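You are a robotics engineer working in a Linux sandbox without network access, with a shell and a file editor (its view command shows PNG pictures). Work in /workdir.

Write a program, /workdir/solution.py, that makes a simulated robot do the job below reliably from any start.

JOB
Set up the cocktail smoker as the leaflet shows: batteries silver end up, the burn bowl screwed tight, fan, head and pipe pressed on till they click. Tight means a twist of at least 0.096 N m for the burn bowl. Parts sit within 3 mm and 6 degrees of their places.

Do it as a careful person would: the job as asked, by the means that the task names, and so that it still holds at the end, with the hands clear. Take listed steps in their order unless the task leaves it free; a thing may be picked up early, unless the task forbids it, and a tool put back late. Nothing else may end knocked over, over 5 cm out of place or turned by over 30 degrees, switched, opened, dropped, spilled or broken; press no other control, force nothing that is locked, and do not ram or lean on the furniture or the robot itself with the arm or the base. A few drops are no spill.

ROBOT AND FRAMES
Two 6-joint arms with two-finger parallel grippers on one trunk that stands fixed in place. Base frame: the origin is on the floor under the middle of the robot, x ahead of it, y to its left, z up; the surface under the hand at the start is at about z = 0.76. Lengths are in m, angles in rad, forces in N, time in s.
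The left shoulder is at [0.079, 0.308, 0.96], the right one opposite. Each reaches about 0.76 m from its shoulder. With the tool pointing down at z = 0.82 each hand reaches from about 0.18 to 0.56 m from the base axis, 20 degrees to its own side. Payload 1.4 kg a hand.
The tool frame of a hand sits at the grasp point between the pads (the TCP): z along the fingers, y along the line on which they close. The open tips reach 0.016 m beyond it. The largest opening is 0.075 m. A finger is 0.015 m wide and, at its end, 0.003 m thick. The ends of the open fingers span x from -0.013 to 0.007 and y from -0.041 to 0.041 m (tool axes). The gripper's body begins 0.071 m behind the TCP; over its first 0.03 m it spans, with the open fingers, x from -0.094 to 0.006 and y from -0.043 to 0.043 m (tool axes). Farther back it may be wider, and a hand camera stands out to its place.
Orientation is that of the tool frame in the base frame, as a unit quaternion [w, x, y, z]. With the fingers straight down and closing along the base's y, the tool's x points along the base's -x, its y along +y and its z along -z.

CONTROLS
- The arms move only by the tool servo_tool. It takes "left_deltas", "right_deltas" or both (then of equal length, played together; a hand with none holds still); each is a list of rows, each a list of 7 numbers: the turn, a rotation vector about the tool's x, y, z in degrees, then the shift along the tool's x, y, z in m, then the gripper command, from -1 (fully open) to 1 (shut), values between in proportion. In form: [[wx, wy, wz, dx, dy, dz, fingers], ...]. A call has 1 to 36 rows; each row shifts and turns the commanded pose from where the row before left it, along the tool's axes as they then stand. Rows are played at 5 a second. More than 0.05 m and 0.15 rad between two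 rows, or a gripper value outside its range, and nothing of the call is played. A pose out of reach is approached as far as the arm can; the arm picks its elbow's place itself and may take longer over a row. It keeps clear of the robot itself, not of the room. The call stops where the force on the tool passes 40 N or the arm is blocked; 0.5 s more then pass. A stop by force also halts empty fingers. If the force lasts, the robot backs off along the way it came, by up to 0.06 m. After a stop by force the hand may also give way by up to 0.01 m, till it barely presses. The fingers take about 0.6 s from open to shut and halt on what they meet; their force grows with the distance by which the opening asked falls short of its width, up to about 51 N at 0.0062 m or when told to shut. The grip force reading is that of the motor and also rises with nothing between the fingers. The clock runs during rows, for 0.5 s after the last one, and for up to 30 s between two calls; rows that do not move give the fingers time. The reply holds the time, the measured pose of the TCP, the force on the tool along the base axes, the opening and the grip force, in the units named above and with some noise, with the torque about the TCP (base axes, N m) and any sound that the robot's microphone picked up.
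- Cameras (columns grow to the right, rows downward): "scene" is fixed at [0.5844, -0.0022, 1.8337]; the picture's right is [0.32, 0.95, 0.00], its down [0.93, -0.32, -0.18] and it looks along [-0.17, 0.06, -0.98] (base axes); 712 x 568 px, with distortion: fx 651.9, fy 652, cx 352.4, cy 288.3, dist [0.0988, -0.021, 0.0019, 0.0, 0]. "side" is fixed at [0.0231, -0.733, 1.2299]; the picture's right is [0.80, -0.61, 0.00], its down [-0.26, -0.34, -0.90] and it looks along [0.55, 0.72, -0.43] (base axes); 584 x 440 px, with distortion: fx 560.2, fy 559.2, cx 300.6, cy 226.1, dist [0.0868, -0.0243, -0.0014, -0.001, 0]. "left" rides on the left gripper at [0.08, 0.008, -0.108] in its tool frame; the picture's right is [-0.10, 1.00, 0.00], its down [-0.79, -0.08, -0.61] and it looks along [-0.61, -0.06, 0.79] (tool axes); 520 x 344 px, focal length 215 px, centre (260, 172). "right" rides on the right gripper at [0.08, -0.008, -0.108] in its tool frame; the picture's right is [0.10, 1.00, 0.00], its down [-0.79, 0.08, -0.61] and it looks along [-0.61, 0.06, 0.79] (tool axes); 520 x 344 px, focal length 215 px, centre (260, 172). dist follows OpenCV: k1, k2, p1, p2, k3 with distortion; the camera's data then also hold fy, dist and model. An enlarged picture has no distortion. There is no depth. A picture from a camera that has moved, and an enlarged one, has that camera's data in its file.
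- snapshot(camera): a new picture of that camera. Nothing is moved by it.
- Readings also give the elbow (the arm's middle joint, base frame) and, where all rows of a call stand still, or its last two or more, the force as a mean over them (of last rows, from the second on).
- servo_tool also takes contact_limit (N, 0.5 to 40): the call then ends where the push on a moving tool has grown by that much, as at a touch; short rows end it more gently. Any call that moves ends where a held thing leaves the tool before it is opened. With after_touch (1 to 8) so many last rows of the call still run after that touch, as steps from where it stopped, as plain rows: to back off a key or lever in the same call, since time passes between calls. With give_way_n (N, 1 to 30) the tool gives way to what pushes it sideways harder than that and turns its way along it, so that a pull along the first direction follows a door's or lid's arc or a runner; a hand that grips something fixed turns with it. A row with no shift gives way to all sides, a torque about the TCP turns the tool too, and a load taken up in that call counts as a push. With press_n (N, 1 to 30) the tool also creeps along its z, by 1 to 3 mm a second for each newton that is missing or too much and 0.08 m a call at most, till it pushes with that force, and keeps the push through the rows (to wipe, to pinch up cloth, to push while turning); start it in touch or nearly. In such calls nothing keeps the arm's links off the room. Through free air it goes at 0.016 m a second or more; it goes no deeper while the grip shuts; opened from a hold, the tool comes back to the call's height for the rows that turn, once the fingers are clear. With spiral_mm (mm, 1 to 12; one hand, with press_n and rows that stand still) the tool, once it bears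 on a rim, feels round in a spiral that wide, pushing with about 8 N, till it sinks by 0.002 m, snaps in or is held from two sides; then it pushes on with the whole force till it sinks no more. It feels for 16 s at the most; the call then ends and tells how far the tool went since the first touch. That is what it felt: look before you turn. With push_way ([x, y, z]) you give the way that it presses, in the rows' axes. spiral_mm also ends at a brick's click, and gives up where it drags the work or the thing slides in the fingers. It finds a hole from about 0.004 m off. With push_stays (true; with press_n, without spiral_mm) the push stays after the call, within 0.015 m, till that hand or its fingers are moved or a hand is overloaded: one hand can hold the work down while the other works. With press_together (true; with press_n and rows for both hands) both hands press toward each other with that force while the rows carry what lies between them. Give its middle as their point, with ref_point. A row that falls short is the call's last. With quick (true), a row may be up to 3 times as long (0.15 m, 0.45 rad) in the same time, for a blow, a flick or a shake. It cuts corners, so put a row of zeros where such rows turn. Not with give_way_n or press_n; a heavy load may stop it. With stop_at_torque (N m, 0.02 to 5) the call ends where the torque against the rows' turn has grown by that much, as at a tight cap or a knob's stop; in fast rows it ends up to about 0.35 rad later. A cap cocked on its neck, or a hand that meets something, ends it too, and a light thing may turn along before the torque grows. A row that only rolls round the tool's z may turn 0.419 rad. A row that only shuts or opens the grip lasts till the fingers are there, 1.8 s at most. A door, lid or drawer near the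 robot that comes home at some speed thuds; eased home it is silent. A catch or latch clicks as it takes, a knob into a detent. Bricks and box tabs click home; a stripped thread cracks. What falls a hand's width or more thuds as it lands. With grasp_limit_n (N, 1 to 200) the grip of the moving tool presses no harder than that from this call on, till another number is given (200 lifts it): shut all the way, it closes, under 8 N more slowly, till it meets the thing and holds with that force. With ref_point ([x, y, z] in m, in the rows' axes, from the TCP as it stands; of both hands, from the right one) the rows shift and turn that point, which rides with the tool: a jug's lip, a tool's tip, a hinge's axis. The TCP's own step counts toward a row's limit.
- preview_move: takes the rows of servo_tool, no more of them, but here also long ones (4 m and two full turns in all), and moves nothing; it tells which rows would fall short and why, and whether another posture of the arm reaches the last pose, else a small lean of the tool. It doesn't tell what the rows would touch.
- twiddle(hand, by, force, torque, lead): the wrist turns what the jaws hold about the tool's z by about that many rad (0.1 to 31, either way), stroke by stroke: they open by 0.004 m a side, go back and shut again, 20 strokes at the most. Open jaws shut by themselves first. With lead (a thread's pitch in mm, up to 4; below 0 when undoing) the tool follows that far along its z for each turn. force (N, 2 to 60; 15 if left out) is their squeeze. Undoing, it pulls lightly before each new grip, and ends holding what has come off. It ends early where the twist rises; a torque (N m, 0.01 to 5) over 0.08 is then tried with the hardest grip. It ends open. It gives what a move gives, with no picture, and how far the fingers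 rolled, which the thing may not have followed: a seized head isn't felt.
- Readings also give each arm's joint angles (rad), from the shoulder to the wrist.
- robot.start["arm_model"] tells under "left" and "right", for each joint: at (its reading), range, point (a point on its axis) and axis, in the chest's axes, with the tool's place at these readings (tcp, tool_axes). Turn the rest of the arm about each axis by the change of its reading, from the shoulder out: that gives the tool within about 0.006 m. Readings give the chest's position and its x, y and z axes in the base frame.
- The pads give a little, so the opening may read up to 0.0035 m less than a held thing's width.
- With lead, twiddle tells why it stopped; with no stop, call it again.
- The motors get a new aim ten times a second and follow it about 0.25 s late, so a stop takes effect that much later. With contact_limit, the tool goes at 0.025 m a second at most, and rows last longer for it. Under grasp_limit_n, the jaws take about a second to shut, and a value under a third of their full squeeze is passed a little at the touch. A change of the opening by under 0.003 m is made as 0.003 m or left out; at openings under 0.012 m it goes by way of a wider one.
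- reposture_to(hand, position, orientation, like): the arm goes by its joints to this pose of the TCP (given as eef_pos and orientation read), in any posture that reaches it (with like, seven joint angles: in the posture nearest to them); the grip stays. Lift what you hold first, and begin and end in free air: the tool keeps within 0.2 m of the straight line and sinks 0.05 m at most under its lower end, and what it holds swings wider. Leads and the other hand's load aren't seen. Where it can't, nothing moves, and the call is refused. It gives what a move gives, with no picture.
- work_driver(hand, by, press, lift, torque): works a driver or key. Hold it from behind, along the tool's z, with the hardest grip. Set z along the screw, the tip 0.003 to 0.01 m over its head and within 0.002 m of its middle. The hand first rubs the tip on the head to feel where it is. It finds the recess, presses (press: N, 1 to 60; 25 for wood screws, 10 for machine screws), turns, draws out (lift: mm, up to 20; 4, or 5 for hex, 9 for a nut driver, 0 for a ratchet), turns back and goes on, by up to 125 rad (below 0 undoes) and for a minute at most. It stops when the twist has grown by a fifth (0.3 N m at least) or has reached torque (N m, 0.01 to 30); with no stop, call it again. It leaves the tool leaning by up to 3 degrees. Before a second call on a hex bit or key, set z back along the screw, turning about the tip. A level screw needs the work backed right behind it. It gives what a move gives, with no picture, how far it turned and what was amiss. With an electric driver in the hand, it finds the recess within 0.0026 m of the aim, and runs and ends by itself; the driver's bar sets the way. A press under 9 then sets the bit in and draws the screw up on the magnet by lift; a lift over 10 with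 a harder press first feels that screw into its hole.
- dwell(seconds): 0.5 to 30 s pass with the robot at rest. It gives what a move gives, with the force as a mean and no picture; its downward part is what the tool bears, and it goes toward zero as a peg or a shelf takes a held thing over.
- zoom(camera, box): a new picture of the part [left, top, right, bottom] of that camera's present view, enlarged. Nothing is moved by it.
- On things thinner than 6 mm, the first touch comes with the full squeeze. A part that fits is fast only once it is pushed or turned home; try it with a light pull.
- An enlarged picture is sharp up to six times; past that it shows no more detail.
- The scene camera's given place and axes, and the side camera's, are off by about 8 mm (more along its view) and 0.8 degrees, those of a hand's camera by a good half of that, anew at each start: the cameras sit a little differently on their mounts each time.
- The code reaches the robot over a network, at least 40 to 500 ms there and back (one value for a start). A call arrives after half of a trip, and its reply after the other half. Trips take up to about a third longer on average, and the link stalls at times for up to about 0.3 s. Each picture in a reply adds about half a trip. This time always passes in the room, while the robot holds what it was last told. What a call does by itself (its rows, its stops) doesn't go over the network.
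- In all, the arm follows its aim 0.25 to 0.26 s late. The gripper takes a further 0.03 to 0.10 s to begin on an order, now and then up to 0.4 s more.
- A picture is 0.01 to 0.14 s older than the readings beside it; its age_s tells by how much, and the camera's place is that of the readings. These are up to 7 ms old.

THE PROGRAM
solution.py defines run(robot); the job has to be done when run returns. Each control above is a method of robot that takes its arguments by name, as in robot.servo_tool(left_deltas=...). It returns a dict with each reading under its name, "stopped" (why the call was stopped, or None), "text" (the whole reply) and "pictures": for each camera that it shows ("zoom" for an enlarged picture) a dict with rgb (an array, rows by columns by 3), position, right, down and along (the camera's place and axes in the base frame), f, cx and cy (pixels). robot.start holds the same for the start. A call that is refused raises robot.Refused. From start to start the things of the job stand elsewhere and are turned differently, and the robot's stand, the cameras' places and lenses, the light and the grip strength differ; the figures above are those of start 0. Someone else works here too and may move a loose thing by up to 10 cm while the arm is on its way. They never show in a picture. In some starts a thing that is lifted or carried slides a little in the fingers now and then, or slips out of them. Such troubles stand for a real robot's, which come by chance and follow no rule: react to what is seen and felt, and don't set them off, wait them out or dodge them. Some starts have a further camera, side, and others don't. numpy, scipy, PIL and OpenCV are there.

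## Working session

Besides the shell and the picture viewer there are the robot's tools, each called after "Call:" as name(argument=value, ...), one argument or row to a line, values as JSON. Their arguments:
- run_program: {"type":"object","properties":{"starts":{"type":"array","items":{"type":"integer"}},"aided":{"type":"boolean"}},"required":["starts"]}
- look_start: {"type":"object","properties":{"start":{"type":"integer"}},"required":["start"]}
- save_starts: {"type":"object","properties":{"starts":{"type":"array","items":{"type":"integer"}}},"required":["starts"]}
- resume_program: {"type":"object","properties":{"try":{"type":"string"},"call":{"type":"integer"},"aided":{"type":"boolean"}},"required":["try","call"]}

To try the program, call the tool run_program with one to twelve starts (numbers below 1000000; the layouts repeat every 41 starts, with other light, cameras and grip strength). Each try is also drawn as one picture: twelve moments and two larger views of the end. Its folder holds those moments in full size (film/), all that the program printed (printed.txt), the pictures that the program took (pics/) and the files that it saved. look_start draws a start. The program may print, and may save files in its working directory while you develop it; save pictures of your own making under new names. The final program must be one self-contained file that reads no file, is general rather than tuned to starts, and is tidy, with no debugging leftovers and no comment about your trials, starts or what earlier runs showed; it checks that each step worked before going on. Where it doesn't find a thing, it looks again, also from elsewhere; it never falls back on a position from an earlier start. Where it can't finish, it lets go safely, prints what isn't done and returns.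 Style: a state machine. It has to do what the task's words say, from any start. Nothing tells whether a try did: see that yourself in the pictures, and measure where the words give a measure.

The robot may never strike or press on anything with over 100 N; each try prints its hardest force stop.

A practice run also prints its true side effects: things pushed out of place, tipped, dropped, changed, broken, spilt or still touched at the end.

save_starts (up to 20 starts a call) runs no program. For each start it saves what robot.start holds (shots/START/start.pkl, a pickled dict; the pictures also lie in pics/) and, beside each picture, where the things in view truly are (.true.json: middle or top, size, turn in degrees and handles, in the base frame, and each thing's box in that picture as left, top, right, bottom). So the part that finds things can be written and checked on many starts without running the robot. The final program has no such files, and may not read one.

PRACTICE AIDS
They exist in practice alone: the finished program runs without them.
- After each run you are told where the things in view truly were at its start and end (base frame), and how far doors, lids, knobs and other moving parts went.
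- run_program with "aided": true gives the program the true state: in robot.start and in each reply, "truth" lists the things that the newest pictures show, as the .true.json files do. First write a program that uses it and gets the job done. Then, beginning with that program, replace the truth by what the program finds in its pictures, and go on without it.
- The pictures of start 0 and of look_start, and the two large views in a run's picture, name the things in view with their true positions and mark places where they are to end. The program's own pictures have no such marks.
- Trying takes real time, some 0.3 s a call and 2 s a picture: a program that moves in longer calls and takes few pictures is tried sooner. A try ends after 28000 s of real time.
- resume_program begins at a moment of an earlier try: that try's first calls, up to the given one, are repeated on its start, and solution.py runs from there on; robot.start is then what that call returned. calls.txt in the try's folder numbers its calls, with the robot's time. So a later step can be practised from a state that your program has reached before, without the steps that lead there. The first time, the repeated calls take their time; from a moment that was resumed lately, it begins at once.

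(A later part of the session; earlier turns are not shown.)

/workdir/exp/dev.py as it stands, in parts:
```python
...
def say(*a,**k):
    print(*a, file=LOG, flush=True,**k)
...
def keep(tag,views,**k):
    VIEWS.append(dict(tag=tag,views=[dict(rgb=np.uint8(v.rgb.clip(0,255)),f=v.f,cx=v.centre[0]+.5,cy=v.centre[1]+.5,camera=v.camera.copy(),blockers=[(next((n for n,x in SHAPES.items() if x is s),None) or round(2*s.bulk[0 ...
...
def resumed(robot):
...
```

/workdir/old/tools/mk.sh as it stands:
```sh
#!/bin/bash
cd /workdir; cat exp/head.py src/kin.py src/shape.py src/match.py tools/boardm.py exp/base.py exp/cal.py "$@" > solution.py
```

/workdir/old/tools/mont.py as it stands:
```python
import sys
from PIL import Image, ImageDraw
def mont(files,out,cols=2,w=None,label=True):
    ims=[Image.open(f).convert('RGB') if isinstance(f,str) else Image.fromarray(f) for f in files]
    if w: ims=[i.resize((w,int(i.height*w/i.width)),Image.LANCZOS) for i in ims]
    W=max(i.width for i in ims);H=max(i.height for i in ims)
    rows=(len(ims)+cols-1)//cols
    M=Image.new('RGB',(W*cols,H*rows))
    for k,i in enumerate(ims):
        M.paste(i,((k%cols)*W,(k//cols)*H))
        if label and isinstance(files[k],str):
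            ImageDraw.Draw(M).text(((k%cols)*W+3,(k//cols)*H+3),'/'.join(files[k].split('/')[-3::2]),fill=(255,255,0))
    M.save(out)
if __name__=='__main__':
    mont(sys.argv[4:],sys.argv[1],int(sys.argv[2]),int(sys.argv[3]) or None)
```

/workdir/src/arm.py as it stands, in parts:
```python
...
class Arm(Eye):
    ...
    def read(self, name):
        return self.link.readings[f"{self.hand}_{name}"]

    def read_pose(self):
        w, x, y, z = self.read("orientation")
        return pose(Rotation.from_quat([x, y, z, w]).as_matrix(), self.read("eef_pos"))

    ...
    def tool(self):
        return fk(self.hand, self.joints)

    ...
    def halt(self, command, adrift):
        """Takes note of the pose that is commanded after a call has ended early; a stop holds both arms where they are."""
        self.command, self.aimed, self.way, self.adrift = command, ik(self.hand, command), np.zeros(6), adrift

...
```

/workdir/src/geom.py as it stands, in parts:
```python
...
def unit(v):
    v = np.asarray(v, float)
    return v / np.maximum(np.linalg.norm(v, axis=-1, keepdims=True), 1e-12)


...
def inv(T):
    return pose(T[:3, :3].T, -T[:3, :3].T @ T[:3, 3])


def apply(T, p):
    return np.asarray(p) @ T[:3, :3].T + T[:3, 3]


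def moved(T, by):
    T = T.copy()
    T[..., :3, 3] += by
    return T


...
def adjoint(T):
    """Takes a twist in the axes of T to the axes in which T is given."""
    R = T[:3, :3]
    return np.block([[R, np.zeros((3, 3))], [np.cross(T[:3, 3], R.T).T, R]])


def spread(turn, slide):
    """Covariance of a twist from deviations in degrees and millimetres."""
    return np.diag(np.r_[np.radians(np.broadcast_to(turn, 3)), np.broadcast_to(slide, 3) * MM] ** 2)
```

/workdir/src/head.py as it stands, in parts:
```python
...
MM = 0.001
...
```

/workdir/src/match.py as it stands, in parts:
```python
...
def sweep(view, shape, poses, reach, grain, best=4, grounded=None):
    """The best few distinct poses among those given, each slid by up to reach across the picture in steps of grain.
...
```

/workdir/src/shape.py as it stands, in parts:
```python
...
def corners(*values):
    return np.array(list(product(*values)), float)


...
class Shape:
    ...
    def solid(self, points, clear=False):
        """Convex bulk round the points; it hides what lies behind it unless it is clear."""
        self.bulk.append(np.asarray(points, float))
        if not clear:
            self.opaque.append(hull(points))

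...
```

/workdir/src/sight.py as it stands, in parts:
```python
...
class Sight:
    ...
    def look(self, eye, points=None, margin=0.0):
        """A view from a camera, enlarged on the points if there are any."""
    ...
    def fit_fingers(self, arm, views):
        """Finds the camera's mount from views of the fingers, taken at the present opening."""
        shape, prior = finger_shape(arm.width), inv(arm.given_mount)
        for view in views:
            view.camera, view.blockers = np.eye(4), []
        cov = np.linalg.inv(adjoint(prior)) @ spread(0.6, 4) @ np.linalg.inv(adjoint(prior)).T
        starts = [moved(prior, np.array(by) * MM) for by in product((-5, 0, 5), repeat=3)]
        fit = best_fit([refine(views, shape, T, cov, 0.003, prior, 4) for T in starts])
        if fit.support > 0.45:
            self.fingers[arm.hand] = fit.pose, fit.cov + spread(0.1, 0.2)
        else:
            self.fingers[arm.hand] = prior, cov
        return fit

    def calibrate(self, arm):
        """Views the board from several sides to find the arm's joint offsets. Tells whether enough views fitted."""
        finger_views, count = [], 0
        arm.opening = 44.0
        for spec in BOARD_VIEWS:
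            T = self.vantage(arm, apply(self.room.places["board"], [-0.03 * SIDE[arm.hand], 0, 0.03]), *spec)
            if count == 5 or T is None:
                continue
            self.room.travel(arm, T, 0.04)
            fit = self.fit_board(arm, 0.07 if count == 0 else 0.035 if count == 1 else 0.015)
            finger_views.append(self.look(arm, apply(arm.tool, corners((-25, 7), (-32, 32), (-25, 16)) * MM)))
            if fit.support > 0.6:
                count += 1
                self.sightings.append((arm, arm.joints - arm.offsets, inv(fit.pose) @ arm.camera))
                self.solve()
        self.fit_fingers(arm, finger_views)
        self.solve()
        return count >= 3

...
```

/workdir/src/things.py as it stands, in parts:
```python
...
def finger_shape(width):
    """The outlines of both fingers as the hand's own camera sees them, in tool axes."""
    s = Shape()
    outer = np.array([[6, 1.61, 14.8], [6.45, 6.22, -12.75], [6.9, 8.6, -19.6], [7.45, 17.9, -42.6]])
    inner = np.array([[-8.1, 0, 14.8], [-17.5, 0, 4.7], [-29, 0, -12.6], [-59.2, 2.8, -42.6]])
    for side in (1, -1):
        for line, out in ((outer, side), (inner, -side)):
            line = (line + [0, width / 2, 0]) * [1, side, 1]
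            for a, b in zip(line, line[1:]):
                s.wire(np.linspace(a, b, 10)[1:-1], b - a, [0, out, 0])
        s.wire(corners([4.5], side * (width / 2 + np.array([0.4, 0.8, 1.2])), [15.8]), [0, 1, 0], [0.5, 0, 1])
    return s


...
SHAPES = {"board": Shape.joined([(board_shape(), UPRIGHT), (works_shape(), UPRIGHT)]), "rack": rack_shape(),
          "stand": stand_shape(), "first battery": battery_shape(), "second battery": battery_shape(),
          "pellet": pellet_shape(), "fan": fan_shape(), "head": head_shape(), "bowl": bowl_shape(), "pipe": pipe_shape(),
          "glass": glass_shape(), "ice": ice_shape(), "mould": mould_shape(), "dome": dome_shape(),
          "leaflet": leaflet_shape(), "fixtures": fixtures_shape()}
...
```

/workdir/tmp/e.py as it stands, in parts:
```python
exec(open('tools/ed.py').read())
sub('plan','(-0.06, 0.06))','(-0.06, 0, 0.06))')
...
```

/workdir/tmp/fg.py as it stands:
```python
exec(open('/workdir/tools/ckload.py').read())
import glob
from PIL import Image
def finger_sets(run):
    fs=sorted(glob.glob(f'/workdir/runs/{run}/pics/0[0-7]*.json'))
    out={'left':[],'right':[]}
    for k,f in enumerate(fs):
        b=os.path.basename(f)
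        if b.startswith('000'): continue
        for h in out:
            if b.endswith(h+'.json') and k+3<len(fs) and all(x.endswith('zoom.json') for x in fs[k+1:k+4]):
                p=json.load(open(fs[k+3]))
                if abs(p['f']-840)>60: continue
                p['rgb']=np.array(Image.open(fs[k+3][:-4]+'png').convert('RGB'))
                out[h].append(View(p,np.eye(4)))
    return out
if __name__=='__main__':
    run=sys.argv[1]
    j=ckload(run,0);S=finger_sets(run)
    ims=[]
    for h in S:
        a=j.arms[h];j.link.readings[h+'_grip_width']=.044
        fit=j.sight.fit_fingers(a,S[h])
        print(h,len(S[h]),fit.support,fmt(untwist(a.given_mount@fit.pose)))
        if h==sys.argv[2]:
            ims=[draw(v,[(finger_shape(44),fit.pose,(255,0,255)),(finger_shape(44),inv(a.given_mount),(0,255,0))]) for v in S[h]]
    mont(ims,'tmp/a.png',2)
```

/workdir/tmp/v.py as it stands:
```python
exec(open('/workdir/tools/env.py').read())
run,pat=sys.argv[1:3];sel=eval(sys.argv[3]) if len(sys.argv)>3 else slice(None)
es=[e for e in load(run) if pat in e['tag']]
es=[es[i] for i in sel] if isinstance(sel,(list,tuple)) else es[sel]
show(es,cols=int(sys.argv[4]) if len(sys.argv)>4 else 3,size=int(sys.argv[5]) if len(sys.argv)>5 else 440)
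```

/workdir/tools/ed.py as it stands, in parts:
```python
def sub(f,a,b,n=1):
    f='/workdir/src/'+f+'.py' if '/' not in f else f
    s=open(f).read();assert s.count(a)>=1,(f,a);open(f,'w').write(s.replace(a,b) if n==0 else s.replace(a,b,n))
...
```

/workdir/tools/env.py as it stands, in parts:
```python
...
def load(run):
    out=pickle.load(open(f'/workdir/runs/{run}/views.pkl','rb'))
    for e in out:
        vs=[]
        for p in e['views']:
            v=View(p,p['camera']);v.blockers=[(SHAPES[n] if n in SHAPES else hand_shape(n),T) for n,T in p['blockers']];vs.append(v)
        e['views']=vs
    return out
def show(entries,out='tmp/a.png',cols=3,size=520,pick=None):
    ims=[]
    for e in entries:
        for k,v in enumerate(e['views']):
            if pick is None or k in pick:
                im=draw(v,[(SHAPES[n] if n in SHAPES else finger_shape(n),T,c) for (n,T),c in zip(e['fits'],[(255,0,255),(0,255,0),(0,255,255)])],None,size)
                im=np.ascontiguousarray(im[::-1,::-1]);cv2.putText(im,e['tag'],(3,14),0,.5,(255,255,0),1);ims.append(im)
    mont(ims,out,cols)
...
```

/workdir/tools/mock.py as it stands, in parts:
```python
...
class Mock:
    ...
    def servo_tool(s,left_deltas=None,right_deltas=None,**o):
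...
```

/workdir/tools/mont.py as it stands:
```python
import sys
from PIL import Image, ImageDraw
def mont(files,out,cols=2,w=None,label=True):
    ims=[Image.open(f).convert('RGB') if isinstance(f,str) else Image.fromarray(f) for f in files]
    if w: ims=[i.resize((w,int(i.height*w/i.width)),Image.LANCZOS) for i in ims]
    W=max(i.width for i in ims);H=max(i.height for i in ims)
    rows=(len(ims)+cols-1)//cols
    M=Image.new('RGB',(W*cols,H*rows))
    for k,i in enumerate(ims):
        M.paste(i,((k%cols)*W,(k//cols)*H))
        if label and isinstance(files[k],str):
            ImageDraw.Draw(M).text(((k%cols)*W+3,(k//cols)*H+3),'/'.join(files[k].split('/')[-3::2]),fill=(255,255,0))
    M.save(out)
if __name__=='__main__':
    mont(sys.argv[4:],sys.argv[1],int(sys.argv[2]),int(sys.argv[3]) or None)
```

```bash
cd /workdir && python - <<'EOF'
exec(open('tools/ed.py').read())
sub('things','''[0, 1, 0], [0.5, 0, 1])
    return s''','''[0, 1, 0], [0.5, 0, 1])
        s.solid(corners((-25, 7), side * (width / 2 + np.array([0, 10])), (-25, 16)), clear=True)
    return s''')
EOF
cat tools/ed.py; python tmp/fg2.py
```

```text
def sub(f,a,b,n=1):
    f='/workdir/src/'+f+'.py' if '/' not in f else f
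    s=open(f).read();assert s.count(a)>=1,(f,a);open(f,'w').write(s.replace(a,b) if n==0 else s.replace(a,b,n))
def cut(f,a,b,new):
    f='/workdir/src/'+f+'.py' if '/' not in f else f
    s=open(f).read();i=s.index(a);j=s.index(b,i+1) if b else len(s);open(f,'w').write(s[:i]+new+s[j:])
039_start46 left 5 0.80 0.6s [0.5 0.8 0.2 | 6.4 1.8 14.0] | 0.80 [-0.1 0.1 -0.3 | -0.7 3.7 -4.7] [0.0 -0.1 -0.0 | -0.0 -0.0 -0.0]
039_start46 right 5 0.85 0.6s [0.1 -0.6 0.2 | 1.1 1.6 -1.0] | 0.85 [-0.6 -0.4 0.3 | 8.8 4.4 -0.5] [0.0 -0.0 0.0 | -0.0 0.0 -0.0]
037_start13 left 5 0.83 0.5s [0.4 -0.3 0.5 | -1.8 1.5 5.0] | 0.83 [1.1 0.1 0.6 | 5.1 3.8 4.2] [-0.0 0.1 0.0 | 0.0 0.0 0.1]
037_start13 right 5 0.85 0.5s [-0.5 -0.1 -0.1 | 2.9 2.3 6.1] | 0.85 [-0.2 -0.5 0.1 | -9.5 4.6 -4.7] [-0.0 0.0 -0.0 | 0.0 -0.0 0.0]
037_start17 left 5 0.81 0.5s [-0.1 0.4 0.1 | 0.2 0.1 9.2] | 0.81 [-0.4 -0.0 0.3 | 6.4 3.2 -2.9] [0.0 -0.0 0.1 | 0.0 0.0 -0.0]
037_start17 right 5 0.84 0.6s [-0.3 -0.3 -0.4 | 4.2 -2.2 4.9] | 0.84 [0.5 0.1 0.1 | -3.8 -1.5 -4.6] [-0.0 0.1 -0.0 | 0.0 -0.0 0.0]
037_start41 left 5 0.82 0.6s [0.6 0.2 0.2 | 0.8 2.0 -10.9] | 0.82 [0.3 0.1 -0.4 | -10.4 9.0 -19.6] [-0.0 0.0 -0.0 | 0.0 -0.0 -0.0]
037_start41 right 5 0.83 0.6s [0.2 -0.5 0.3 | 0.9 -2.4 6.7] | 0.83 [-0.6 -0.4 -0.1 | 2.3 -10.5 -25.4] [-0.0 -0.1 0.0 | -0.0 0.0 -0.0]
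037_start42 left 5 0.78 0.6s [0.0 0.2 -0.2 | -0.1 0.7 -3.4] | 0.78 [-0.8 -0.6 -0.2 | 8.5 -0.1 -8.4] [0.0 -0.1 0.0 | -0.0 0.0 -0.0]
037_start42 right 5 0.83 0.5s [0.0 -0.7 -0.5 | 1.4 -1.9 0.5] | 0.83 [0.6 -0.2 -0.2 | -4.9 8.2 8.7] [-0.0 0.1 -0.0 | 0.0 -0.0 0.0]
037_start43 left 5 0.84 0.5s [-0.7 -0.3 -0.6 | -4.7 3.4 -4.7] | 0.85 [0.2 0.5 -0.8 | 3.5 -2.4 3.3] [-0.0 0.1 -0.0 | 0.0 -0.0 0.0]
037_start43 right 5 0.84 0.5s [-0.1 -0.3 0.4 | 1.5 1.5 3.9] | 0.84 [-0.7 -0.6 -0.3 | 15.5 -0.6 -8.7] [0.0 -0.0 0.0 | -0.0 0.0 -0.0]
038_start18 left 5 0.78 0.5s [0.8 -0.0 0.4 | -2.4 -0.1 -1.9] | 0.79 [-0.5 0.3 -0.8 | 9.2 4.4 -12.2] [0.0 -0.3 -0.2 | -0.1 -0.1 -0.0]
038_start18 right 5 0.83 0.5s [0.3 -0.8 -0.0 | 0.3 0.6 6.0] | 0.83 [-0.0 -0.9 -0.1 | 4.2 2.6 14.3] [0.0 -0.0 0.0 | -0.0 0.0 -0.0]
038_start44 left 5 0.83 0.6s [0.2 0.2 0.3 | -1.1 3.8 -7.3] | 0.83 [0.6 -0.3 -0.3 | -8.9 5.5 -21.9] [0.0 0.0 -0.0 | 0.0 -0.0 0.0]
038_start44 right 5 0.80 0.5s [0.2 -1.2 -0.0 | -1.1 -1.9 -2.0] | 0.80 [0.1 -0.7 0.2 | 5.3 -1.7 -13.3] [-0.0 0.0 0.0 | 0.0 0.0 -0.0]
038_start45 left 5 0.79 0.5s [0.5 0.4 0.0 | -0.6 1.3 3.5] | 0.79 [-0.1 0.3 0.6 | 9.8 -3.4 -12.9] [0.0 -0.1 0.0 | -0.0 -0.0 -0.0]
038_start45 right 5 0.84 0.6s [0.1 -0.3 -0.0 | 2.6 2.6 -3.9] | 0.84 [0.1 0.5 -0.4 | 8.9 4.9 -8.1] [-0.0 0.0 -0.0 | 0.0 -0.0 -0.0]
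038_start47 left 5 0.78 0.5s [-0.2 -0.1 0.2 | -3.9 0.0 5.1] | 0.79 [1.0 -0.2 0.3 | -0.8 0.6 -2.6] [0.0 0.2 0.0 | 0.0 0.0 0.0]
038_start47 right 5 0.83 0.5s [0.1 0.0 0.5 | 4.8 0.3 5.7] | 0.83 [-0.3 0.3 -0.7 | -5.2 -5.9 -15.1] [-0.0 -0.0 -0.1 | -0.0 -0.0 0.0]
038_start50 left 5 0.79 0.6s [0.5 0.3 0.2 | 4.0 -0.9 8.6] | 0.80 [-0.4 -0.4 -0.0 | 9.9 1.0 10.1] [0.0 -0.1 0.0 | -0.0 0.0 -0.0]
038_start50 right 5 0.84 0.6s [-0.0 -0.3 -0.3 | 2.7 -2.3 3.6] | 0.84 [0.7 -0.1 0.3 | 7.2 7.4 -3.4] [0.0 0.3 -0.1 | 0.0 -0.0 0.1]
039_start48 left 5 0.85 0.5s [-0.0 0.0 0.8 | 1.9 6.4 2.1] | 0.84 [-0.2 -0.6 0.0 | -7.1 -9.9 -15.0] [-0.0 -0.1 -0.1 | -0.0 -0.0 -0.1]
039_start48 right 4 0.84 0.4s [-0.1 -0.8 0.3 | 0.6 2.9 -5.1] | 0.85 [1.1 -0.6 -0.2 | -2.9 -2.5 -5.1] [-0.0 0.1 -0.0 | 0.0 -0.0 0.0]
039_start49 left 5 0.78 0.5s [0.3 0.3 0.5 | 2.3 -0.1 3.9] | 0.78 [-0.1 0.2 0.9 | 0.6 5.6 -14.1] [0.0 0.0 0.1 | 0.0 0.0 -0.0]
039_start49 right 5 0.83 0.6s [-0.3 0.2 0.5 | 1.7 2.2 1.1] | 0.83 [0.1 -0.0 0.4 | 3.6 0.1 19.3] [0.0 0.0 0.0 | 0.0 0.0 0.0]
039_start51 left 5 0.78 0.5s [0.3 0.4 -0.2 | 4.1 1.3 2.0] | 0.78 [-0.1 0.0 0.5 | 16.8 -3.4 3.9] [0.0 -0.0 0.1 | -0.0 0.0 0.0]
039_start51 right 5 0.84 0.5s [0.0 -0.4 -0.2 | 3.7 -0.8 2.5] | 0.84 [0.2 0.1 -0.8 | 0.4 -0.7 19.3] [0.0 0.2 -0.2 | -0.0 -0.1 0.2]
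039_start52 left 5 0.81 0.5s [0.9 0.2 0.1 | -0.9 -0.8 5.7] | 0.81 [-0.8 -0.4 -0.5 | -0.4 -6.5 -4.7] [0.0 -0.1 -0.0 | -0.0 -0.0 -0.0]
039_start52 right 5 0.83 0.5s [0.3 -0.3 0.0 | 2.9 0.6 -6.0] | 0.83 [-0.3 0.1 0.7 | -7.4 13.5 3.1] [-0.0 0.0 -0.0 | 0.0 -0.0 -0.0]
039_start53 left 5 0.79 0.5s [0.2 0.4 0.6 | 0.2 -2.6 4.6] | 0.79 [0.1 0.5 -0.3 | 1.4 3.1 -6.8] [-0.0 0.0 -0.0 | 0.0 -0.0 0.0]
039_start53 right 5 0.83 0.5s [0.3 -0.3 -0.3 | 0.1 -3.6 8.3] | 0.83 [0.2 -0.6 -0.2 | 3.2 13.5 17.1] [0.0 0.4 -0.3 | 0.1 -0.1 0.2]
039_start54 left 5 0.80 0.5s [0.3 0.5 0.2 | -3.4 0.5 2.3] | 0.80 [-0.5 0.0 0.1 | -11.5 9.0 7.5] [0.0 -0.0 0.0 | -0.0 -0.0 -0.0]
039_start54 right 5 0.83 0.5s [0.3 -0.9 0.2 | 0.3 -2.6 1.6] | 0.83 [0.2 -0.3 0.3 | 4.3 11.3 -9.4] [-0.0 0.1 -0.1 | 0.0 -0.0 0.1]
039_start55 left 5 0.82 0.5s [0.5 0.5 -0.2 | 1.5 0.6 12.2] | 0.82 [-0.4 0.2 -0.1 | 9.0 3.2 -18.0] [0.0 -0.0 0.0 | -0.0 0.0 0.0]
039_start55 right 5 0.85 0.5s [0.2 -0.5 -0.7 | 2.9 1.2 6.4] | 0.85 [-0.1 -1.1 0.4 | -3.9 1.3 -7.4] [0.0 -0.0 0.0 | 0.0 0.0 -0.0]
039_start56 left 5 0.80 0.5s [0.5 -0.0 0.4 | -1.0 -5.1 -1.6] | 0.62 [0.0 0.3 0.4 | -21.3 0.4 26.3] [-2.0 1.3 -2.1 | 1.9 -0.9 1.8]
039_start56 right 5 0.83 0.5s [0.2 -0.6 -0.1 | 0.2 -0.2 0.0] | 0.83 [0.3 -0.3 0.2 | -9.5 -7.1 1.9] [-0.0 -0.0 -0.0 | -0.0 -0.0 0.0]
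039_start57 left 5 0.83 0.5s [0.6 0.5 0.4 | 1.2 2.3 3.7] | 0.83 [0.2 0.5 0.3 | 10.2 -8.3 -20.8] [-0.0 -0.1 -0.1 | -0.0 -0.0 -0.0]
039_start57 right 5 0.84 0.6s [-0.2 -0.4 -0.4 | 2.4 3.4 5.3] | 0.84 [0.6 0.5 0.8 | 6.6 21.7 15.0] [-0.0 0.1 -0.0 | 0.0 -0.0 0.0]
039_start59 left 5 0.80 0.6s [0.1 0.6 0.8 | 5.6 0.2 5.0] | 0.80 [-0.6 0.2 -0.4 | 3.3 -12.4 -2.5] [-0.0 -0.3 -0.1 | -0.0 -0.0 -0.2]
039_start59 right 5 0.82 0.6s [0.3 -1.1 0.5 | -0.3 -2.7 -3.1] | 0.82 [0.2 -1.2 0.1 | 8.5 -1.4 0.7] [0.0 -0.0 0.0 | -0.0 0.0 0.0]
034_start16 left 5 0.84 0.5s [-0.1 0.7 -0.0 | 1.1 6.6 4.5] | 0.83 [-0.5 0.4 -0.4 | -6.0 4.7 -2.1] [-0.0 -0.1 -0.0 | -0.0 -0.0 -0.0]
034_start16 right 5 0.84 0.5s [0.4 -0.9 0.1 | 0.3 -2.4 14.5] | 0.84 [0.4 -1.1 0.3 | 3.0 7.4 4.6] [0.0 0.0 0.0 | 0.0 0.0 -0.0]
[0.2 -0.1 0.1 | 1.0 0.4 2.7] [0.3 0.5 0.3 | 2.4 2.4 5.3]
```

```bash
cd /workdir && python - <<'EOF'
exec(open('tools/ed.py').read())
sub('sight','''        cov = np.linalg.inv(adjoint(prior)) @ spread(0.6, 4) @ np.linalg.inv(adjoint(prior)).T
        starts = [moved(prior, np.array(by) * MM) for by in product((-5, 0, 5), repeat=3)]
''','''        cov = adjoint(arm.given_mount) @ spread(0.6, (4, 4, 8)) @ adjoint(arm.given_mount).T
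        poses = [moved(prior, depth * unit(prior[:3, 3])) for depth in np.linspace(-0.028, 0.028, 15)]
        starts = [T for view in views for T in sweep(view, shape, poses, 0.018, 0.8 * MM)]
''')
sub('sight','''apply(arm.tool, corners((-25, 7), (-32, 32), (-25, 16)) * MM)))''','''apply(arm.tool, finger_shape(arm.width).points), 0.003))''')
EOF
awk '/== approach \[.glass/,/== approach \[.pipe/' runs/039_start51/log.txt | cut -c1-200; awk '$1>=600 && $1<=680' runs/039_start51/trace.txt | cut -c1-260
```

```text
== approach ['glass'] t 862.2 real 1653 call 559
  plan ('left', '1.8', '(0 15)', '(-16 15)') None
  locate glass 0.87 139 moved [0.2 -0.5 -0.0 deg | 1.0 1.0 -4.3 mm] 1
  locate glass 0.87 139 moved [0.4 -0.3 -0.0 deg | -0.2 0.7 0.8 mm] 1
== grasp ['glass'] t 872.6 real 1667 call 563
  settle True [-0.79  0.09 -2.75]
  grip (0, 20) 56.5 17.4
== carry ['glass'] t 884.2 real 1680 call 568
== align ['glass'] t 893.0 real 1695 call 570
  set board [528.19  96.12 762.28] -85.9
  locate glass 0.68 223 moved [-0.3 -1.2 -0.2 deg | -0.3 -0.6 -0.5 mm] goal [0.1 -0.6 69.8 deg | -1.1 -3.6 25.5 mm] 2
  settle False [-4.37  0.63 -3.42]
  locate glass 0.67 220 moved [0.0 0.5 -0.0 deg | -1.4 0.0 -0.2 mm] goal [-0.6 1.4 69.8 deg | -1.1 -5.0 21.1 mm] 2
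  settle True [ 0.39  0.76 -0.22]
  locate glass 0.75 223 moved [0.4 -0.3 -0.0 deg | 0.9 -1.8 1.5 mm] goal [0.6 -0.0 70.3 deg | 1.3 0.7 14.8 mm] 2
  settle True [0.3  0.07 0.37]
  locate glass 0.76 225 moved [0.1 -0.0 0.8 deg | 0.1 0.2 -0.1 mm] goal [0.0 -0.1 70.6 deg | -0.2 0.4 13.8 mm] 2
== insert ['glass'] t 928.9 real 1772 call 605
    play [0.0 -0.1 70.8 deg | -0.1 0.2 0.2 mm] F [-0.62 -0.47  3.45] M [0.09, 0.0, -0.06] w 56.3
== release ['glass'] t 932.9 real 1777 call 606
  grip (65,) 65.3 0.2
== check ['glass'] t 936.4 real 1782 call 608
  grip (75.0,) 75.0 0.0
  locate glass 0.70 279 moved [-0.3 -0.5 0.6 deg | 0.0 -0.5 -0.3 mm] goal [-0.3 -0.5 0.6 deg | 0.0 -0.5 -0.3 mm] 2
== approach ['ice'] t 937.8 real 1791 call 617
  plan ('left', '2.2', '(20 15)', '(-16 15)') None
  locate ice 0.92 48 moved [-0.0 -0.0 0.0 deg | -0.2 2.3 -0.1 mm] 1
  locate ice 0.93 48 moved [-0.0 0.0 -0.0 deg | -0.4 0.5 -0.0 mm] 1
== grasp ['ice'] t 948.0 real 1803 call 621
  settle True [-0.62  0.39 -0.78]
  grip (0, 15) 38.9 10.7
== carry ['ice'] t 962.3 real 1820 call 627
== align ['ice'] t 968.2 real 1831 call 628
  set board [528.56  95.49 761.57] -85.9
  locate ice 0.82 76 moved [0.0 -0.0 0.0 deg | -0.2 -0.1 -0.9 mm] goal [0.3 -0.6 49.8 deg | 0.9 -2.7 27.3 mm] 2
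  settle True [-0.01  0.2   1.37]
  locate ice 0.84 74 moved [-0.8 -0.2 -0.9 deg | 1.0 -3.5 -0.3 mm] goal [-0.2 -1.0 49.3 deg | 3.1 -1.4 8.1 mm] 2
  settle True [-0.43  1.06  0.03]
  locate ice 0.87 74 moved [0.1 0.0 0.0 deg | -0.1 0.0 -0.1 mm] goal [-0.3 -0.8 49.4 deg | -1.2 -0.4 6.9 mm] 2
== insert ['ice'] t 993.4 real 1885 call 654
    play [-0.1 -1.0 49.4 deg | -0.4 2.1 2.8 mm] F [ 0.06 -0.06  0.33] M [-0.04, 0.01, 0.0] w 38.9
== release ['ice'] t 996.8 real 1888 call 655
  grip (44,) 43.4 0.1
== check ['ice'] t 1000.4 real 1895 call 657
  grip (75.0,) 74.9 0.1
  locate ice 0.64 96 moved [-0.3 0.4 0.1 deg | -1.2 -2.6 2.5 mm] goal [-0.3 0.4 0.1 deg | -1.2 -2.6 -35.5 mm] 2
== approach ['dome'] t 1001.9 real 1902 call 666
  plan ('left', '2.9', '(0 30)', '(-16 30)') None
  locate dome 0.83 106 moved [0.4 1.4 0.0 deg | 1.0 1.3 0.5 mm] 1
  locate dome 0.77 114 moved [0.4 1.1 0.0 deg | -1.9 3.2 0.2 mm] 1
== grasp ['dome'] t 1010.8 real 1911 call 670
  settle True [-0.26  0.09 -0.52]
  grip (0, 45) 23.4 40.2
== carry ['dome'] t 1021.5 real 1923 call 675
== align ['dome'] t 1031.0 real 1942 call 677
  set board [529.77  96.23 760.96] -85.8
  locate dome 0.68 199 moved [1.4 0.4 0.7 deg | 3.3 4.0 2.8 mm] goal [0.9 2.0 70.4 deg | -2.4 -1.0 82.2 mm] 2
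  settle True [ 0.52 -0.4   0.94]
  locate dome 0.65 213 moved [0.3 0.2 -0.0 deg | -1.1 -1.1 0.8 mm] goal [0.2 0.2 70.7 deg | 1.1 -0.9 15.3 mm] 2
  settle True [0.69 0.16 0.75]
  locate dome 0.64 212 moved [-0.0 0.1 -0.0 deg | 0.1 -0.1 -0.0 mm] goal [0.1 0.0 70.5 deg | 0.0 0.7 14.2 mm] 2
== insert ['dome'] t 1057.8 real 2010 call 703
    play [0.1 0.2 70.8 deg | -2.3 0.6 1.5 mm] F [ 0.83 -0.85  4.39] M [0.27, 0.2, 0.05] w 23.4
== release ['dome'] t 1061.9 real 2017 call 704
  grip (32,) 32.3 0.0
== check ['dome'] t 1065.1 real 2022 call 706
  grip (75.0,) 74.9 0.0
  locate dome 0.64 262 moved [-0.5 0.0 0.2 deg | -0.4 -1.4 0.9 mm] goal [-0.5 0.0 0.2 deg | -0.4 -1.4 0.9 mm] 2
== approach ['pipe'] t 1066.6 real 2031 call 715
600 align left 11 part [-0.0 -0.1 69.8 deg | -0.1 0.3 13.9 mm] lag [-4.  6. -7.  0. -1.  9.] way [-1  1  1 -1 -1  1] sag [  0.  -9. -14.   4.   1.  -1.] F [-1.8, 0.7, -0.3] M [0.04, -0.04, 0.02] w 56.3
606 insert left 10 part [0.0 -0.1 70.8 deg | -0.1 0.2 0.2 mm] lag [-4. 19. -1.  3. -2.  5.] way [-1  1  1 -1 -1  1] sag [  1.  -9. -14.   4.   2.   1.] F [-2.9, 0.1, 3.4] M [0.09, 0.0, -0.06] w 56.3
607 release left 3 part  lag [ 0. -3. -0. -2.  2.  0.] way [0 0 0 0 0 0] sag [ 1. -2. -1.  2.  2. -1.] F [-1.4, 1.1, -0.5] M [0.01, -0.02, 0.0] w 65.3
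608 release left 8 part  lag [  1. -17.  -3.   5.   3.  -1.] way [ 0 -1 -1  1  0  0] sag [ 1. -2. -1.  2.  2. -1.] F [0.0, 0.0, -0.5] M [-0.01, 0.0, 0.02] w 65.3
609 check left 3 part  lag [  1. -14.  -5.   6.   3.  -1.] way [ 0 -1 -1  1  0  0] sag [ 1. -2. -1.  2.  2. -1.] F [3.2, -1.8, -0.2] M [0.0, 0.03, 0.01] w 75.0
618 approach left 13 part  lag [ 1. 15.  5.  1.  4.  5.] way [-1  1  1 -1  1  1] sag [ 1. -2. -1.  2.  2. -1.] F [-0.1, 0.5, 1.0] M [-0.01, 0.02, 0.01] w 57.9
620 approach left 5 part  lag [-3. 12.  1.  1. -3. -5.] way [-1  1  1 -1 -1 -1] sag [ 1. -2. -1.  2.  2. -1.] F [-1.1, 0.5, 1.3] M [0.03, 0.03, 0.02] w 57.9
622 grasp left 7 part  lag [-4. 10.  5. -2. -3. -6.] way [-1  1  1 -1 -1 -1] sag [ 1. -2. -1.  2.  2. -1.] F [-0.6, -0.5, 0.2] M [0.02, -0.01, 0.01] w 57.9
623 grasp left 11 part  lag [-5. 10. -3.  3. -2. -9.] way [-1  1  1 -1 -1 -1] sag [ 1. -2. -1.  2.  2. -1.] F [-0.4, -0.6, 0.0] M [-0.01, 0.01, 0.03] w 57.9
624 grasp left 11 part  lag [-3. 10. -0.  2. -2. -5.] way [-1  1  1 -1 -1 -1] sag [ 1. -3. -6.  5.  3. -3.] F [0.7, 0.5, 1.2] M [0.02, 0.02, 0.02] w 57.9
625 grasp left 5 part  lag [ 4.  5.  3. -6.  8.  5.] way [ 1  1  1 -1  1  1] sag [ 1. -3. -6.  5.  3. -3.] F [-0.5, -1.1, -1.0] M [-0.03, -0.01, 0.0] w 57.9
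626 grasp left 3 part  lag [2. 4. 2. 1. 5. 3.] way [ 1  1  1 -1  1  1] sag [ 1. -3. -6.  5.  3. -3.] F [-0.8, 0.7, 0.0] M [0.03, -0.04, -0.02] w 38.9
627 grasp left 8 part [0.4 0.3 85.8 deg | -279.5 -27.0 -34.4 mm] lag [  2. -17. -11.   6.   4.   0.] way [ 1 -1 -1  1  1  1] sag [ 1. -3. -6.  5.  3. -3.] F [-0.5, 0.5, -1.4] M [0.01, -0.02, -0.03] w 38.9
628 carry left 17 part [0.2 -0.6 49.7 deg | 1.6 -2.1 28.3 mm] lag [  3.  18. -24.  14.   2.  -2.] way [ 1  1 -1  1 -1 -1] sag [ 1. -3. -6.  5.  3. -3.] F [-3.3, 1.1, -0.5] M [0.0, -0.02, -0.02] w 38.9
637 align left 6 part [0.3 -0.3 50.2 deg | -0.8 -0.7 8.3 mm] lag [-4. 13.  3. -6.  7.  5.] way [-1  1  1 -1  1  1] sag [ 1. -3. -6.  5.  3. -3.] F [-0.1, 0.2, 0.6] M [0.0, 0.05, -0.02] w 38.9
638 align left 11 part [0.5 -0.7 50.0 deg | 0.6 0.5 8.4 mm] lag [-4. 13.  1.  2. 10.  6.] way [-1  1  1 -1  1  1] sag [ 1. -3. -6.  5.  3. -3.] F [1.6, -1.7, 3.5] M [-0.04, 0.03, -0.04] w 38.9
639 align left 11 part [0.4 -0.5 50.3 deg | -0.2 0.0 8.4 mm] lag [-4. 15.  1. -0.  9.  5.] way [-1  1  1 -1  1  1] sag [ 1. -3. -6.  5.  4. -1.] F [-1.5, 0.1, -0.1] M [-0.03, 0.0, 0.0] w 38.9
645 align left 11 part [-0.6 -0.4 49.5 deg | -0.7 -3.2 3.1 mm] lag [ -6.  11. -11.   3.   6.   1.] way [-1  1  1 -1  1  1] sag [ 1. -2. -6.  5.  3. -1.] F [-2.3, 0.8, -0.4] M [-0.04, -0.02, -0.01] w 38.9
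646 align left 11 part [-0.0 -1.0 49.1 deg | 0.5 1.5 8.7 mm] lag [-7.  9.  0. -2.  5.  6.] way [-1  1  1 -1  1  1] sag [ -1.  -3. -16.   7.   0.  -4.] F [-1.5, -0.8, -0.7] M [0.01, 0.03, -0.02] w 38.9
647 align left 11 part [-0.1 -0.9 49.4 deg | -0.3 1.2 8.2 mm] lag [-6.  7.  4. -5.  3.  3.] way [-1  1  1 -1  1  1] sag [ -1.  -4. -12.   5.   0.  -1.] F [0.5, -0.2, -0.1] M [0.01, -0.02, -0.03] w 38.9
648 align left 11 part [-0.4 -0.7 49.4 deg | -0.7 -0.5 5.8 mm] lag [-6.  6. -1. -4.  3.  2.] way [-1  1  1 -1  1  1] sag [-1. -5. -9.  3. -1. -2.] F [-2.8, 1.9, 0.3] M [-0.04, 0.01, -0.03] w 38.9
649 align left 11 part [-0.4 -0.8 49.4 deg | -1.1 -0.3 7.0 mm] lag [-4.  8. -2. -5.  4.  4.] way [-1  1  1 -1  1  1] sag [-1. -6. -8.  2. -1. -2.] F [-2.1, 0.5, 0.1] M [-0.01, 0.01, -0.01] w 38.9
655 insert left 7 part [-0.1 -1.0 49.4 deg | -0.4 2.1 2.8 mm] lag [ -3.   4.  17. -15.   6.   4.] way [-1  1  1 -1  1  1] sag [-0. -6. -8.  1. -1. -1.] F [-0.4, 0.4, 0.2] M [-0.04, 0.01, 0.0] w 38.9
656 release left 3 part  lag [-1. -2. -9.  5.  3. -3.] way [0 0 0 0 0 0] sag [ 1. -3. -6.  5.  3. -3.] F [-1.5, 0.4, -0.3] M [0.02, -0.01, 0.01] w 43.4
657 release left 9 part  lag [ -0. -17.  -5.   2.   3.  -4.] way [ 0 -1 -1  1  0  0] sag [ 1. -3. -6.  5.  3. -3.] F [-0.4, -0.1, -0.2] M [-0.01, -0.02, 0.02] w 43.8
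658 check left 3 part  lag [ -0. -17.  -5.   2.   3.  -4.] way [ 0 -1 -1  1  0  0] sag [ 1. -3. -6.  5.  3. -3.] F [0.4, -0.1, -1.7] M [0.02, -0.02, -0.01] w 74.9
667 approach left 14 part  lag [  2.  21. -26.   9.  -3.  -4.] way [ 1  1 -1  1 -1 -1] sag [ 1. -3. -6.  5.  3. -3.] F [-2.5, -0.7, -0.8] M [-0.01, 0.05, 0.0] w 41.9
669 approach left 5 part  lag [-4. 19. -6. -1.  1.  4.] way [-1  1  1 -1 -1  1] sag [ 1. -3. -6.  5.  3. -3.] F [-0.9, -0.2, 1.0] M [0.0, 0.03, 0.03] w 41.9
671 grasp left 6 part  lag [-3. 15.  0. -1. -1. -4.] way [-1  1  1 -1 -1 -1] sag [ 1. -3. -6.  5.  3. -3.] F [0.9, 0.0, 0.4] M [0.02, 0.04, 0.05] w 41.9
672 grasp left 11 part  lag [-5. 13. -5.  6. -6. -6.] way [-1  1  1 -1 -1 -1] sag [ 1. -3. -6.  5.  3. -3.] F [-0.7, -0.1, 0.3] M [0.01, 0.03, 0.03] w 41.9
673 grasp left 5 part  lag [-5. 17. -4.  2. -7. -6.] way [-1  1  1 -1 -1 -1] sag [ 1. -3. -8.  6.  2. -2.] F [0.1, 0.0, 0.8] M [0.01, 0.02, 0.02] w 41.9
674 grasp left 3 part  lag [-4. 10. -2.  3. -1. -6.] way [-1  1  1 -1 -1 -1] sag [ 1. -3. -8.  6.  2. -2.] F [-1.1, 0.0, 0.6] M [0.09, 0.0, 0.01] w 23.4
675 grasp left 8 part [-1.9 1.0 85.7 deg | -222.7 77.7 2.4 mm] lag [ -4. -26. -15.  -7.  -2.  -5.] way [-1 -1 -1  1 -1 -1] sag [ 1. -3. -8.  6.  2. -2.] F [-0.9, -0.5, -2.7] M [0.02, 0.02, 0.01] w 23.4
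676 carry right 10 part  lag [  6. -17.  11.  -4.  12.   8.] way [ 1 -1  1  1  1  1] sag [-0.  1. -0. -2.  3.  0.] F [1.7, 2.0, -0.6] M [0.0, 0.0, 0.02] w 74.7
677 carry left 18 part [-0.1 0.8 69.8 deg | -0.5 -4.3 79.4 mm] lag [ -0.   3.  -5. -20.   2.   2.] way [ 1  1  1 -1  1  1] sag [  1. -10.  -8.  -7.   3.  -2.] F [-0.4, 1.3, -2.0] M [0.01, 0.04, -0.03] w 23.4
```

```bash
cd /workdir && cat > tmp/e.py <<'EOF'
exec(open('/workdir/tools/env.py').read())
es=load('039_start51')
a=[e for e in es if e['tag']=='glass check'][-1:]+[e for e in es if e['tag']=='ice align'][-1:]+[e for e in es if e['tag']=='ice check'][-1:]
show(a,cols=2,size=600)
EOF
python tmp/e.py
```

```text
(no output)
```

View /workdir/tmp/a.png

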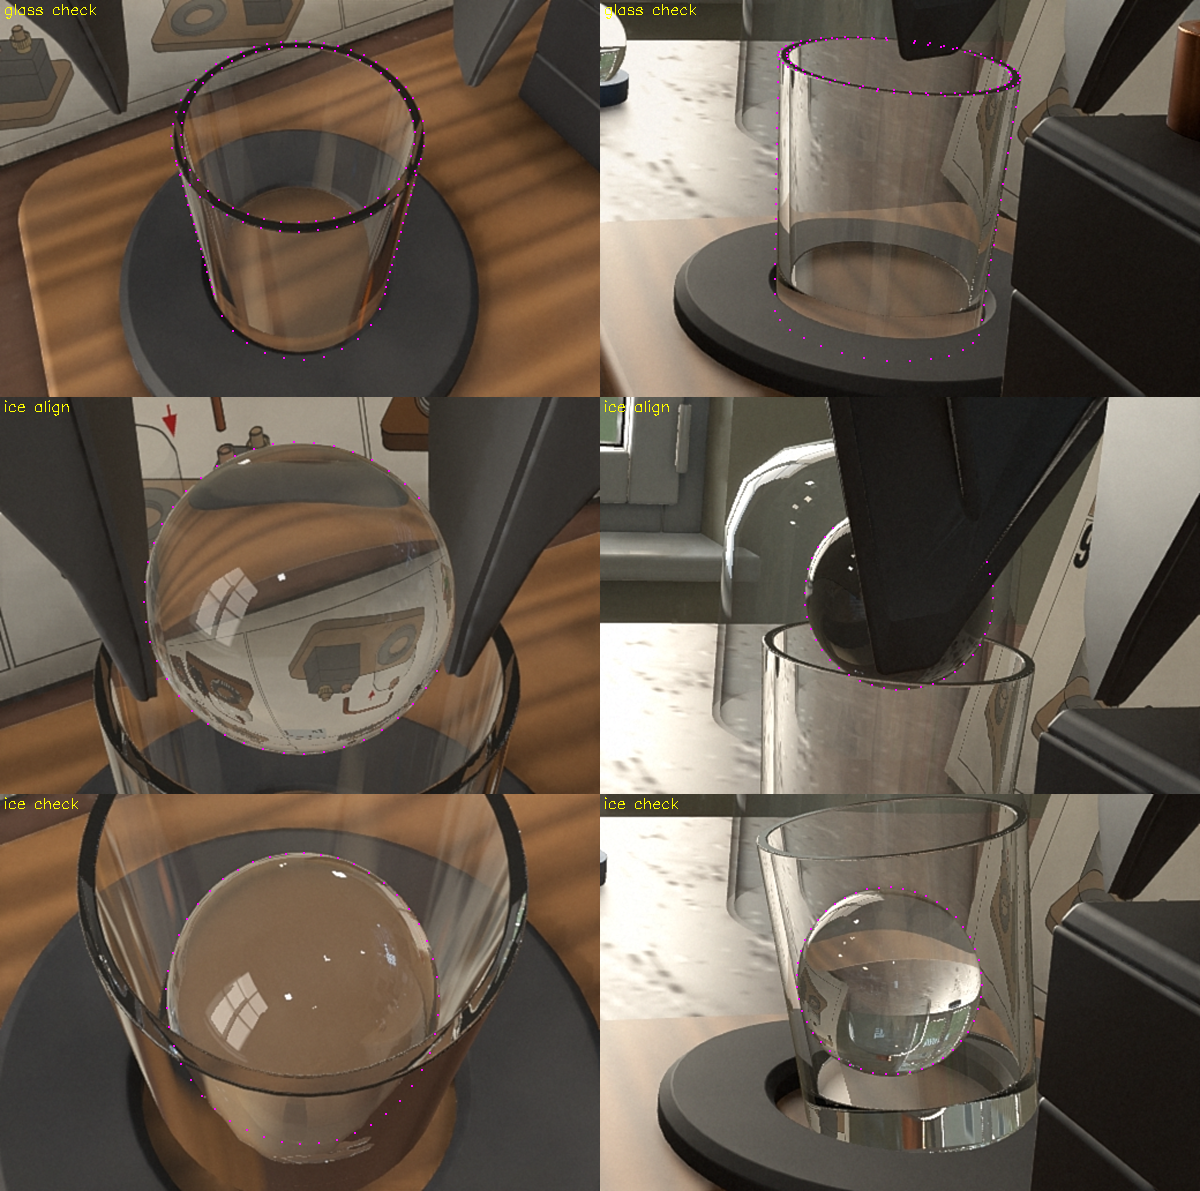

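```bash
cd /workdir && cat tools/ck.sh tools/mk.sh; sed -n 652,660p runs/039_start51/calls.txt; ls runs/039_start51/ck_6*; cat exp/drop.py exp/only.py
```

```text
#!/bin/bash
# tools/ck.sh RUN CALL [extra files]: dev build that resumes from a checkpoint
cd /workdir; r=$1; c=$2; shift 2
python -c "
import base64,zlib
print('RESUME=%r'%base64.b64encode(zlib.compress(open('runs/$r/ck_$c.pkl','rb').read())).decode())" > tmp/ck.py
tools/mk.sh exp/dev.py tmp/ck.py "$@"
#!/bin/bash
cd /workdir; cat $(for f in $(cat src/ORDER); do echo src/$f.py; done) "$@" > solution.py; python -c "exec(open('solution.py').read().replace(\"open('log.txt'\",\"open('/dev/null'\"))"
652 994.1 s zoom
653 994.4 s zoom
654 994.5 s zoom
655 996.8 s servo_tool
656 998.0 s servo_tool
657 1000.4 s servo_tool
658 1001.9 s servo_tool
659 1002.0 s snapshot
660 1002.3 s zoom
runs/039_start51/ck_608.pkl
runs/039_start51/ck_617.pkl
runs/039_start51/ck_627.pkl
runs/039_start51/ck_64.pkl
runs/039_start51/ck_657.pkl
runs/039_start51/ck_666.pkl
runs/039_start51/ck_675.pkl

DROP=list(PARTS);DROPPED=set();RNG=np.random.default_rng()
_travel=Room.travel
def travel(room,arm,T,margin=0.03):
    if arm.load and arm.load in DROP and arm.load not in DROPPED:
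        DROPPED.add(arm.load);path=room.route(arm,ik(arm.hand,T),margin);far=RNG.uniform(.015,.06);t0=arm.tool
        k=next((i for i,q in enumerate(path) if gap(fk(arm.hand,q),t0)[0]>far),len(path)-1)
        arm.follow(path[:k+1],0.8);n,arm.load=arm.load,None
        say('  DROP',n,(arm.tool@arm.hold)[:3,3]*1e3);arm.grip(PARTS[n].width+6);arm.grip(0);arm.load=n
        raise Slipped
    _travel(room,arm,T,margin)
Room.travel=travel
_give=Job.give_up
def give_up(j):
    _give(j);n=j.todo.pop(0);j.places[n]=j.places[PARTS[n].base]@shift(*PARTS[n].seat)
    if j.arm.load: j.arm.load=None;j.arm.grip(OPEN)
    j.visits,j.failed,j.misses,j.link.heard=Counter(),[],[],''
    return State.CHOOSE
Job.give_up=give_up
_lost=Job.lost
Job.lost=lambda j:(_lost(j),State.GIVE_UP)[j.visits[State.LOST]>3]
ONLY=['head','dome','pipe']
```

```bash
cd /workdir && cat > exp/icetest.py <<'EOF'

def main(robot):
    start=robot.start
    j,state=resumed(robot)
    j.link.readings=start
    a,o=j.arm,j.other
    a.halt(a.read_pose(),False);a.opening=0
    G=j.places['glass']
    def shot(tag):
        keep(tag,[j.sight.look(o,apply(G,SHAPES['glass'].points),0.015),j.sight.look(a,apply(G,SHAPES['glass'].points),0.005)],fits=[])
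        say(tag,a.tool[:3,3]*1e3,a.width)
    shot('before')
    def rows(rs):
        j.link.readings=robot.servo_tool(left_deltas=rs)
    up=a.read_pose()[2,:3]
    g=1-2*44/75
    if STEP==655:
        rows([[0,0,0,0,0,0,g]]*3);shot('opened')
    for k in range(3):
        rows([[0,0,0,*(up*0.003).tolist(),g]]*2);shot('up%d'%k)
STEP=656
EOF
tools/ck.sh 039_start51 657 exp/icetest.py
```

```text
(no output)
```

Call:
resume_program(
  try="039_start51",
  call=656,
)

```text
start 51: the program ran to its end; ended at 1003 s after 11 calls; force stops 1, the hardest at 43 N; side effects: none; picture: runs/040_start51/film.png
truly, at the start (base frame, m): battery middle [0.587, -0.155, 0.799], turned -114.0 degrees; battery middle [0.566, -0.203, 0.799], turned -114.0 degrees; oak pellet middle [0.544, -0.25, 0.789], turned -114.0 degrees; rocks glass middle [0.406, 0.328, 0.792], turned -89.0 degrees; ice ball middle [0.466, 0.441, 0.783], turned -55.0 degrees; smoke dome middle [0.584, 0.395, 0.825], turned -82.0 degrees; fan wheel middle [0.388, -0.136, 0.767], turned -99.0 degrees; smoker head middle [0.422, -0.218, 0.782], turned -125.0 degrees; burn bowl middle [0.395, -0.325, 0.773], turned -86.0 degrees; smoke pipe middle [0.68, -0.227, 0.815], turned 91.0 degrees; saucer middle [0.29, -0.771, 0.93], turned -175.0 degrees; smoker board middle [0.524, 0.105, 0.806], turned -85.0 degrees; top left island unit drawer middle [0.044, -0.721, 0.783], slid to 0.0 (shut 0.0, open 0.475); hibiscus bottle middle [0.589, -0.62, 0.793], turned 8.0 degrees; leaflet middle [0.689, 0.112, 0.905], turned -83.0 degrees
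truly, at the end (base frame, m): battery middle [0.54, 0.043, 0.829], turned -94.0 degrees; battery middle [0.519, 0.041, 0.829], turned -94.0 degrees; oak pellet middle [0.534, 0.006, 0.89], turned -72.0 degrees; rocks glass middle [0.523, 0.165, 0.818], turned -104.0 degrees; ice ball middle [0.52, 0.165, 0.815], turned -113.0 degrees; smoke dome middle [0.584, 0.395, 0.825], turned -82.0 degrees; fan wheel middle [0.533, 0.011, 0.849], turned -103.0 degrees; smoker head middle [0.532, 0.023, 0.857], turned -84.0 degrees; burn bowl middle [0.533, 0.005, 0.876], turned 117.0 degrees; smoke pipe middle [0.68, -0.227, 0.815], turned 91.0 degrees; smoker board middle [0.524, 0.105, 0.806], turned -85.0 degrees; leaflet middle [0.689, 0.112, 0.905], turned -83.0 degrees; parts holder middle [0.564, -0.202, 0.774], turned -113.0 degrees; ice mould middle [0.466, 0.441, 0.765], turned -55.0 degrees; parts holder middle [0.68, -0.228, 0.791], turned -89.0 degrees; dish cloth middle [0.936, 0.142, 0.761], its own corners [[1.079, 0.312, 0.761], [0.778, 0.286, 0.762], [0.798, -0.017, 0.761], [1.099, 0.009, 0.763]], 100% lying open
truly, parts that move: top left island unit drawer slides from 0 (shut) to 475 (open) mm: 0 at the start, 0 to 0 on the way, 0 at the end
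```

```bash
cd /workdir && cat runs/040_start51/log.txt | head; python tmp/v.py 040_start51 '' 'slice(None)' 4 400
```

```text
before [520.87 161.49 857.49] 43.4
up0 [518.3  162.34 859.77] 43.4
up1 [517.12 162.86 861.41] 43.49999999999999
up2 [518.93 161.81 868.85] 43.8
```

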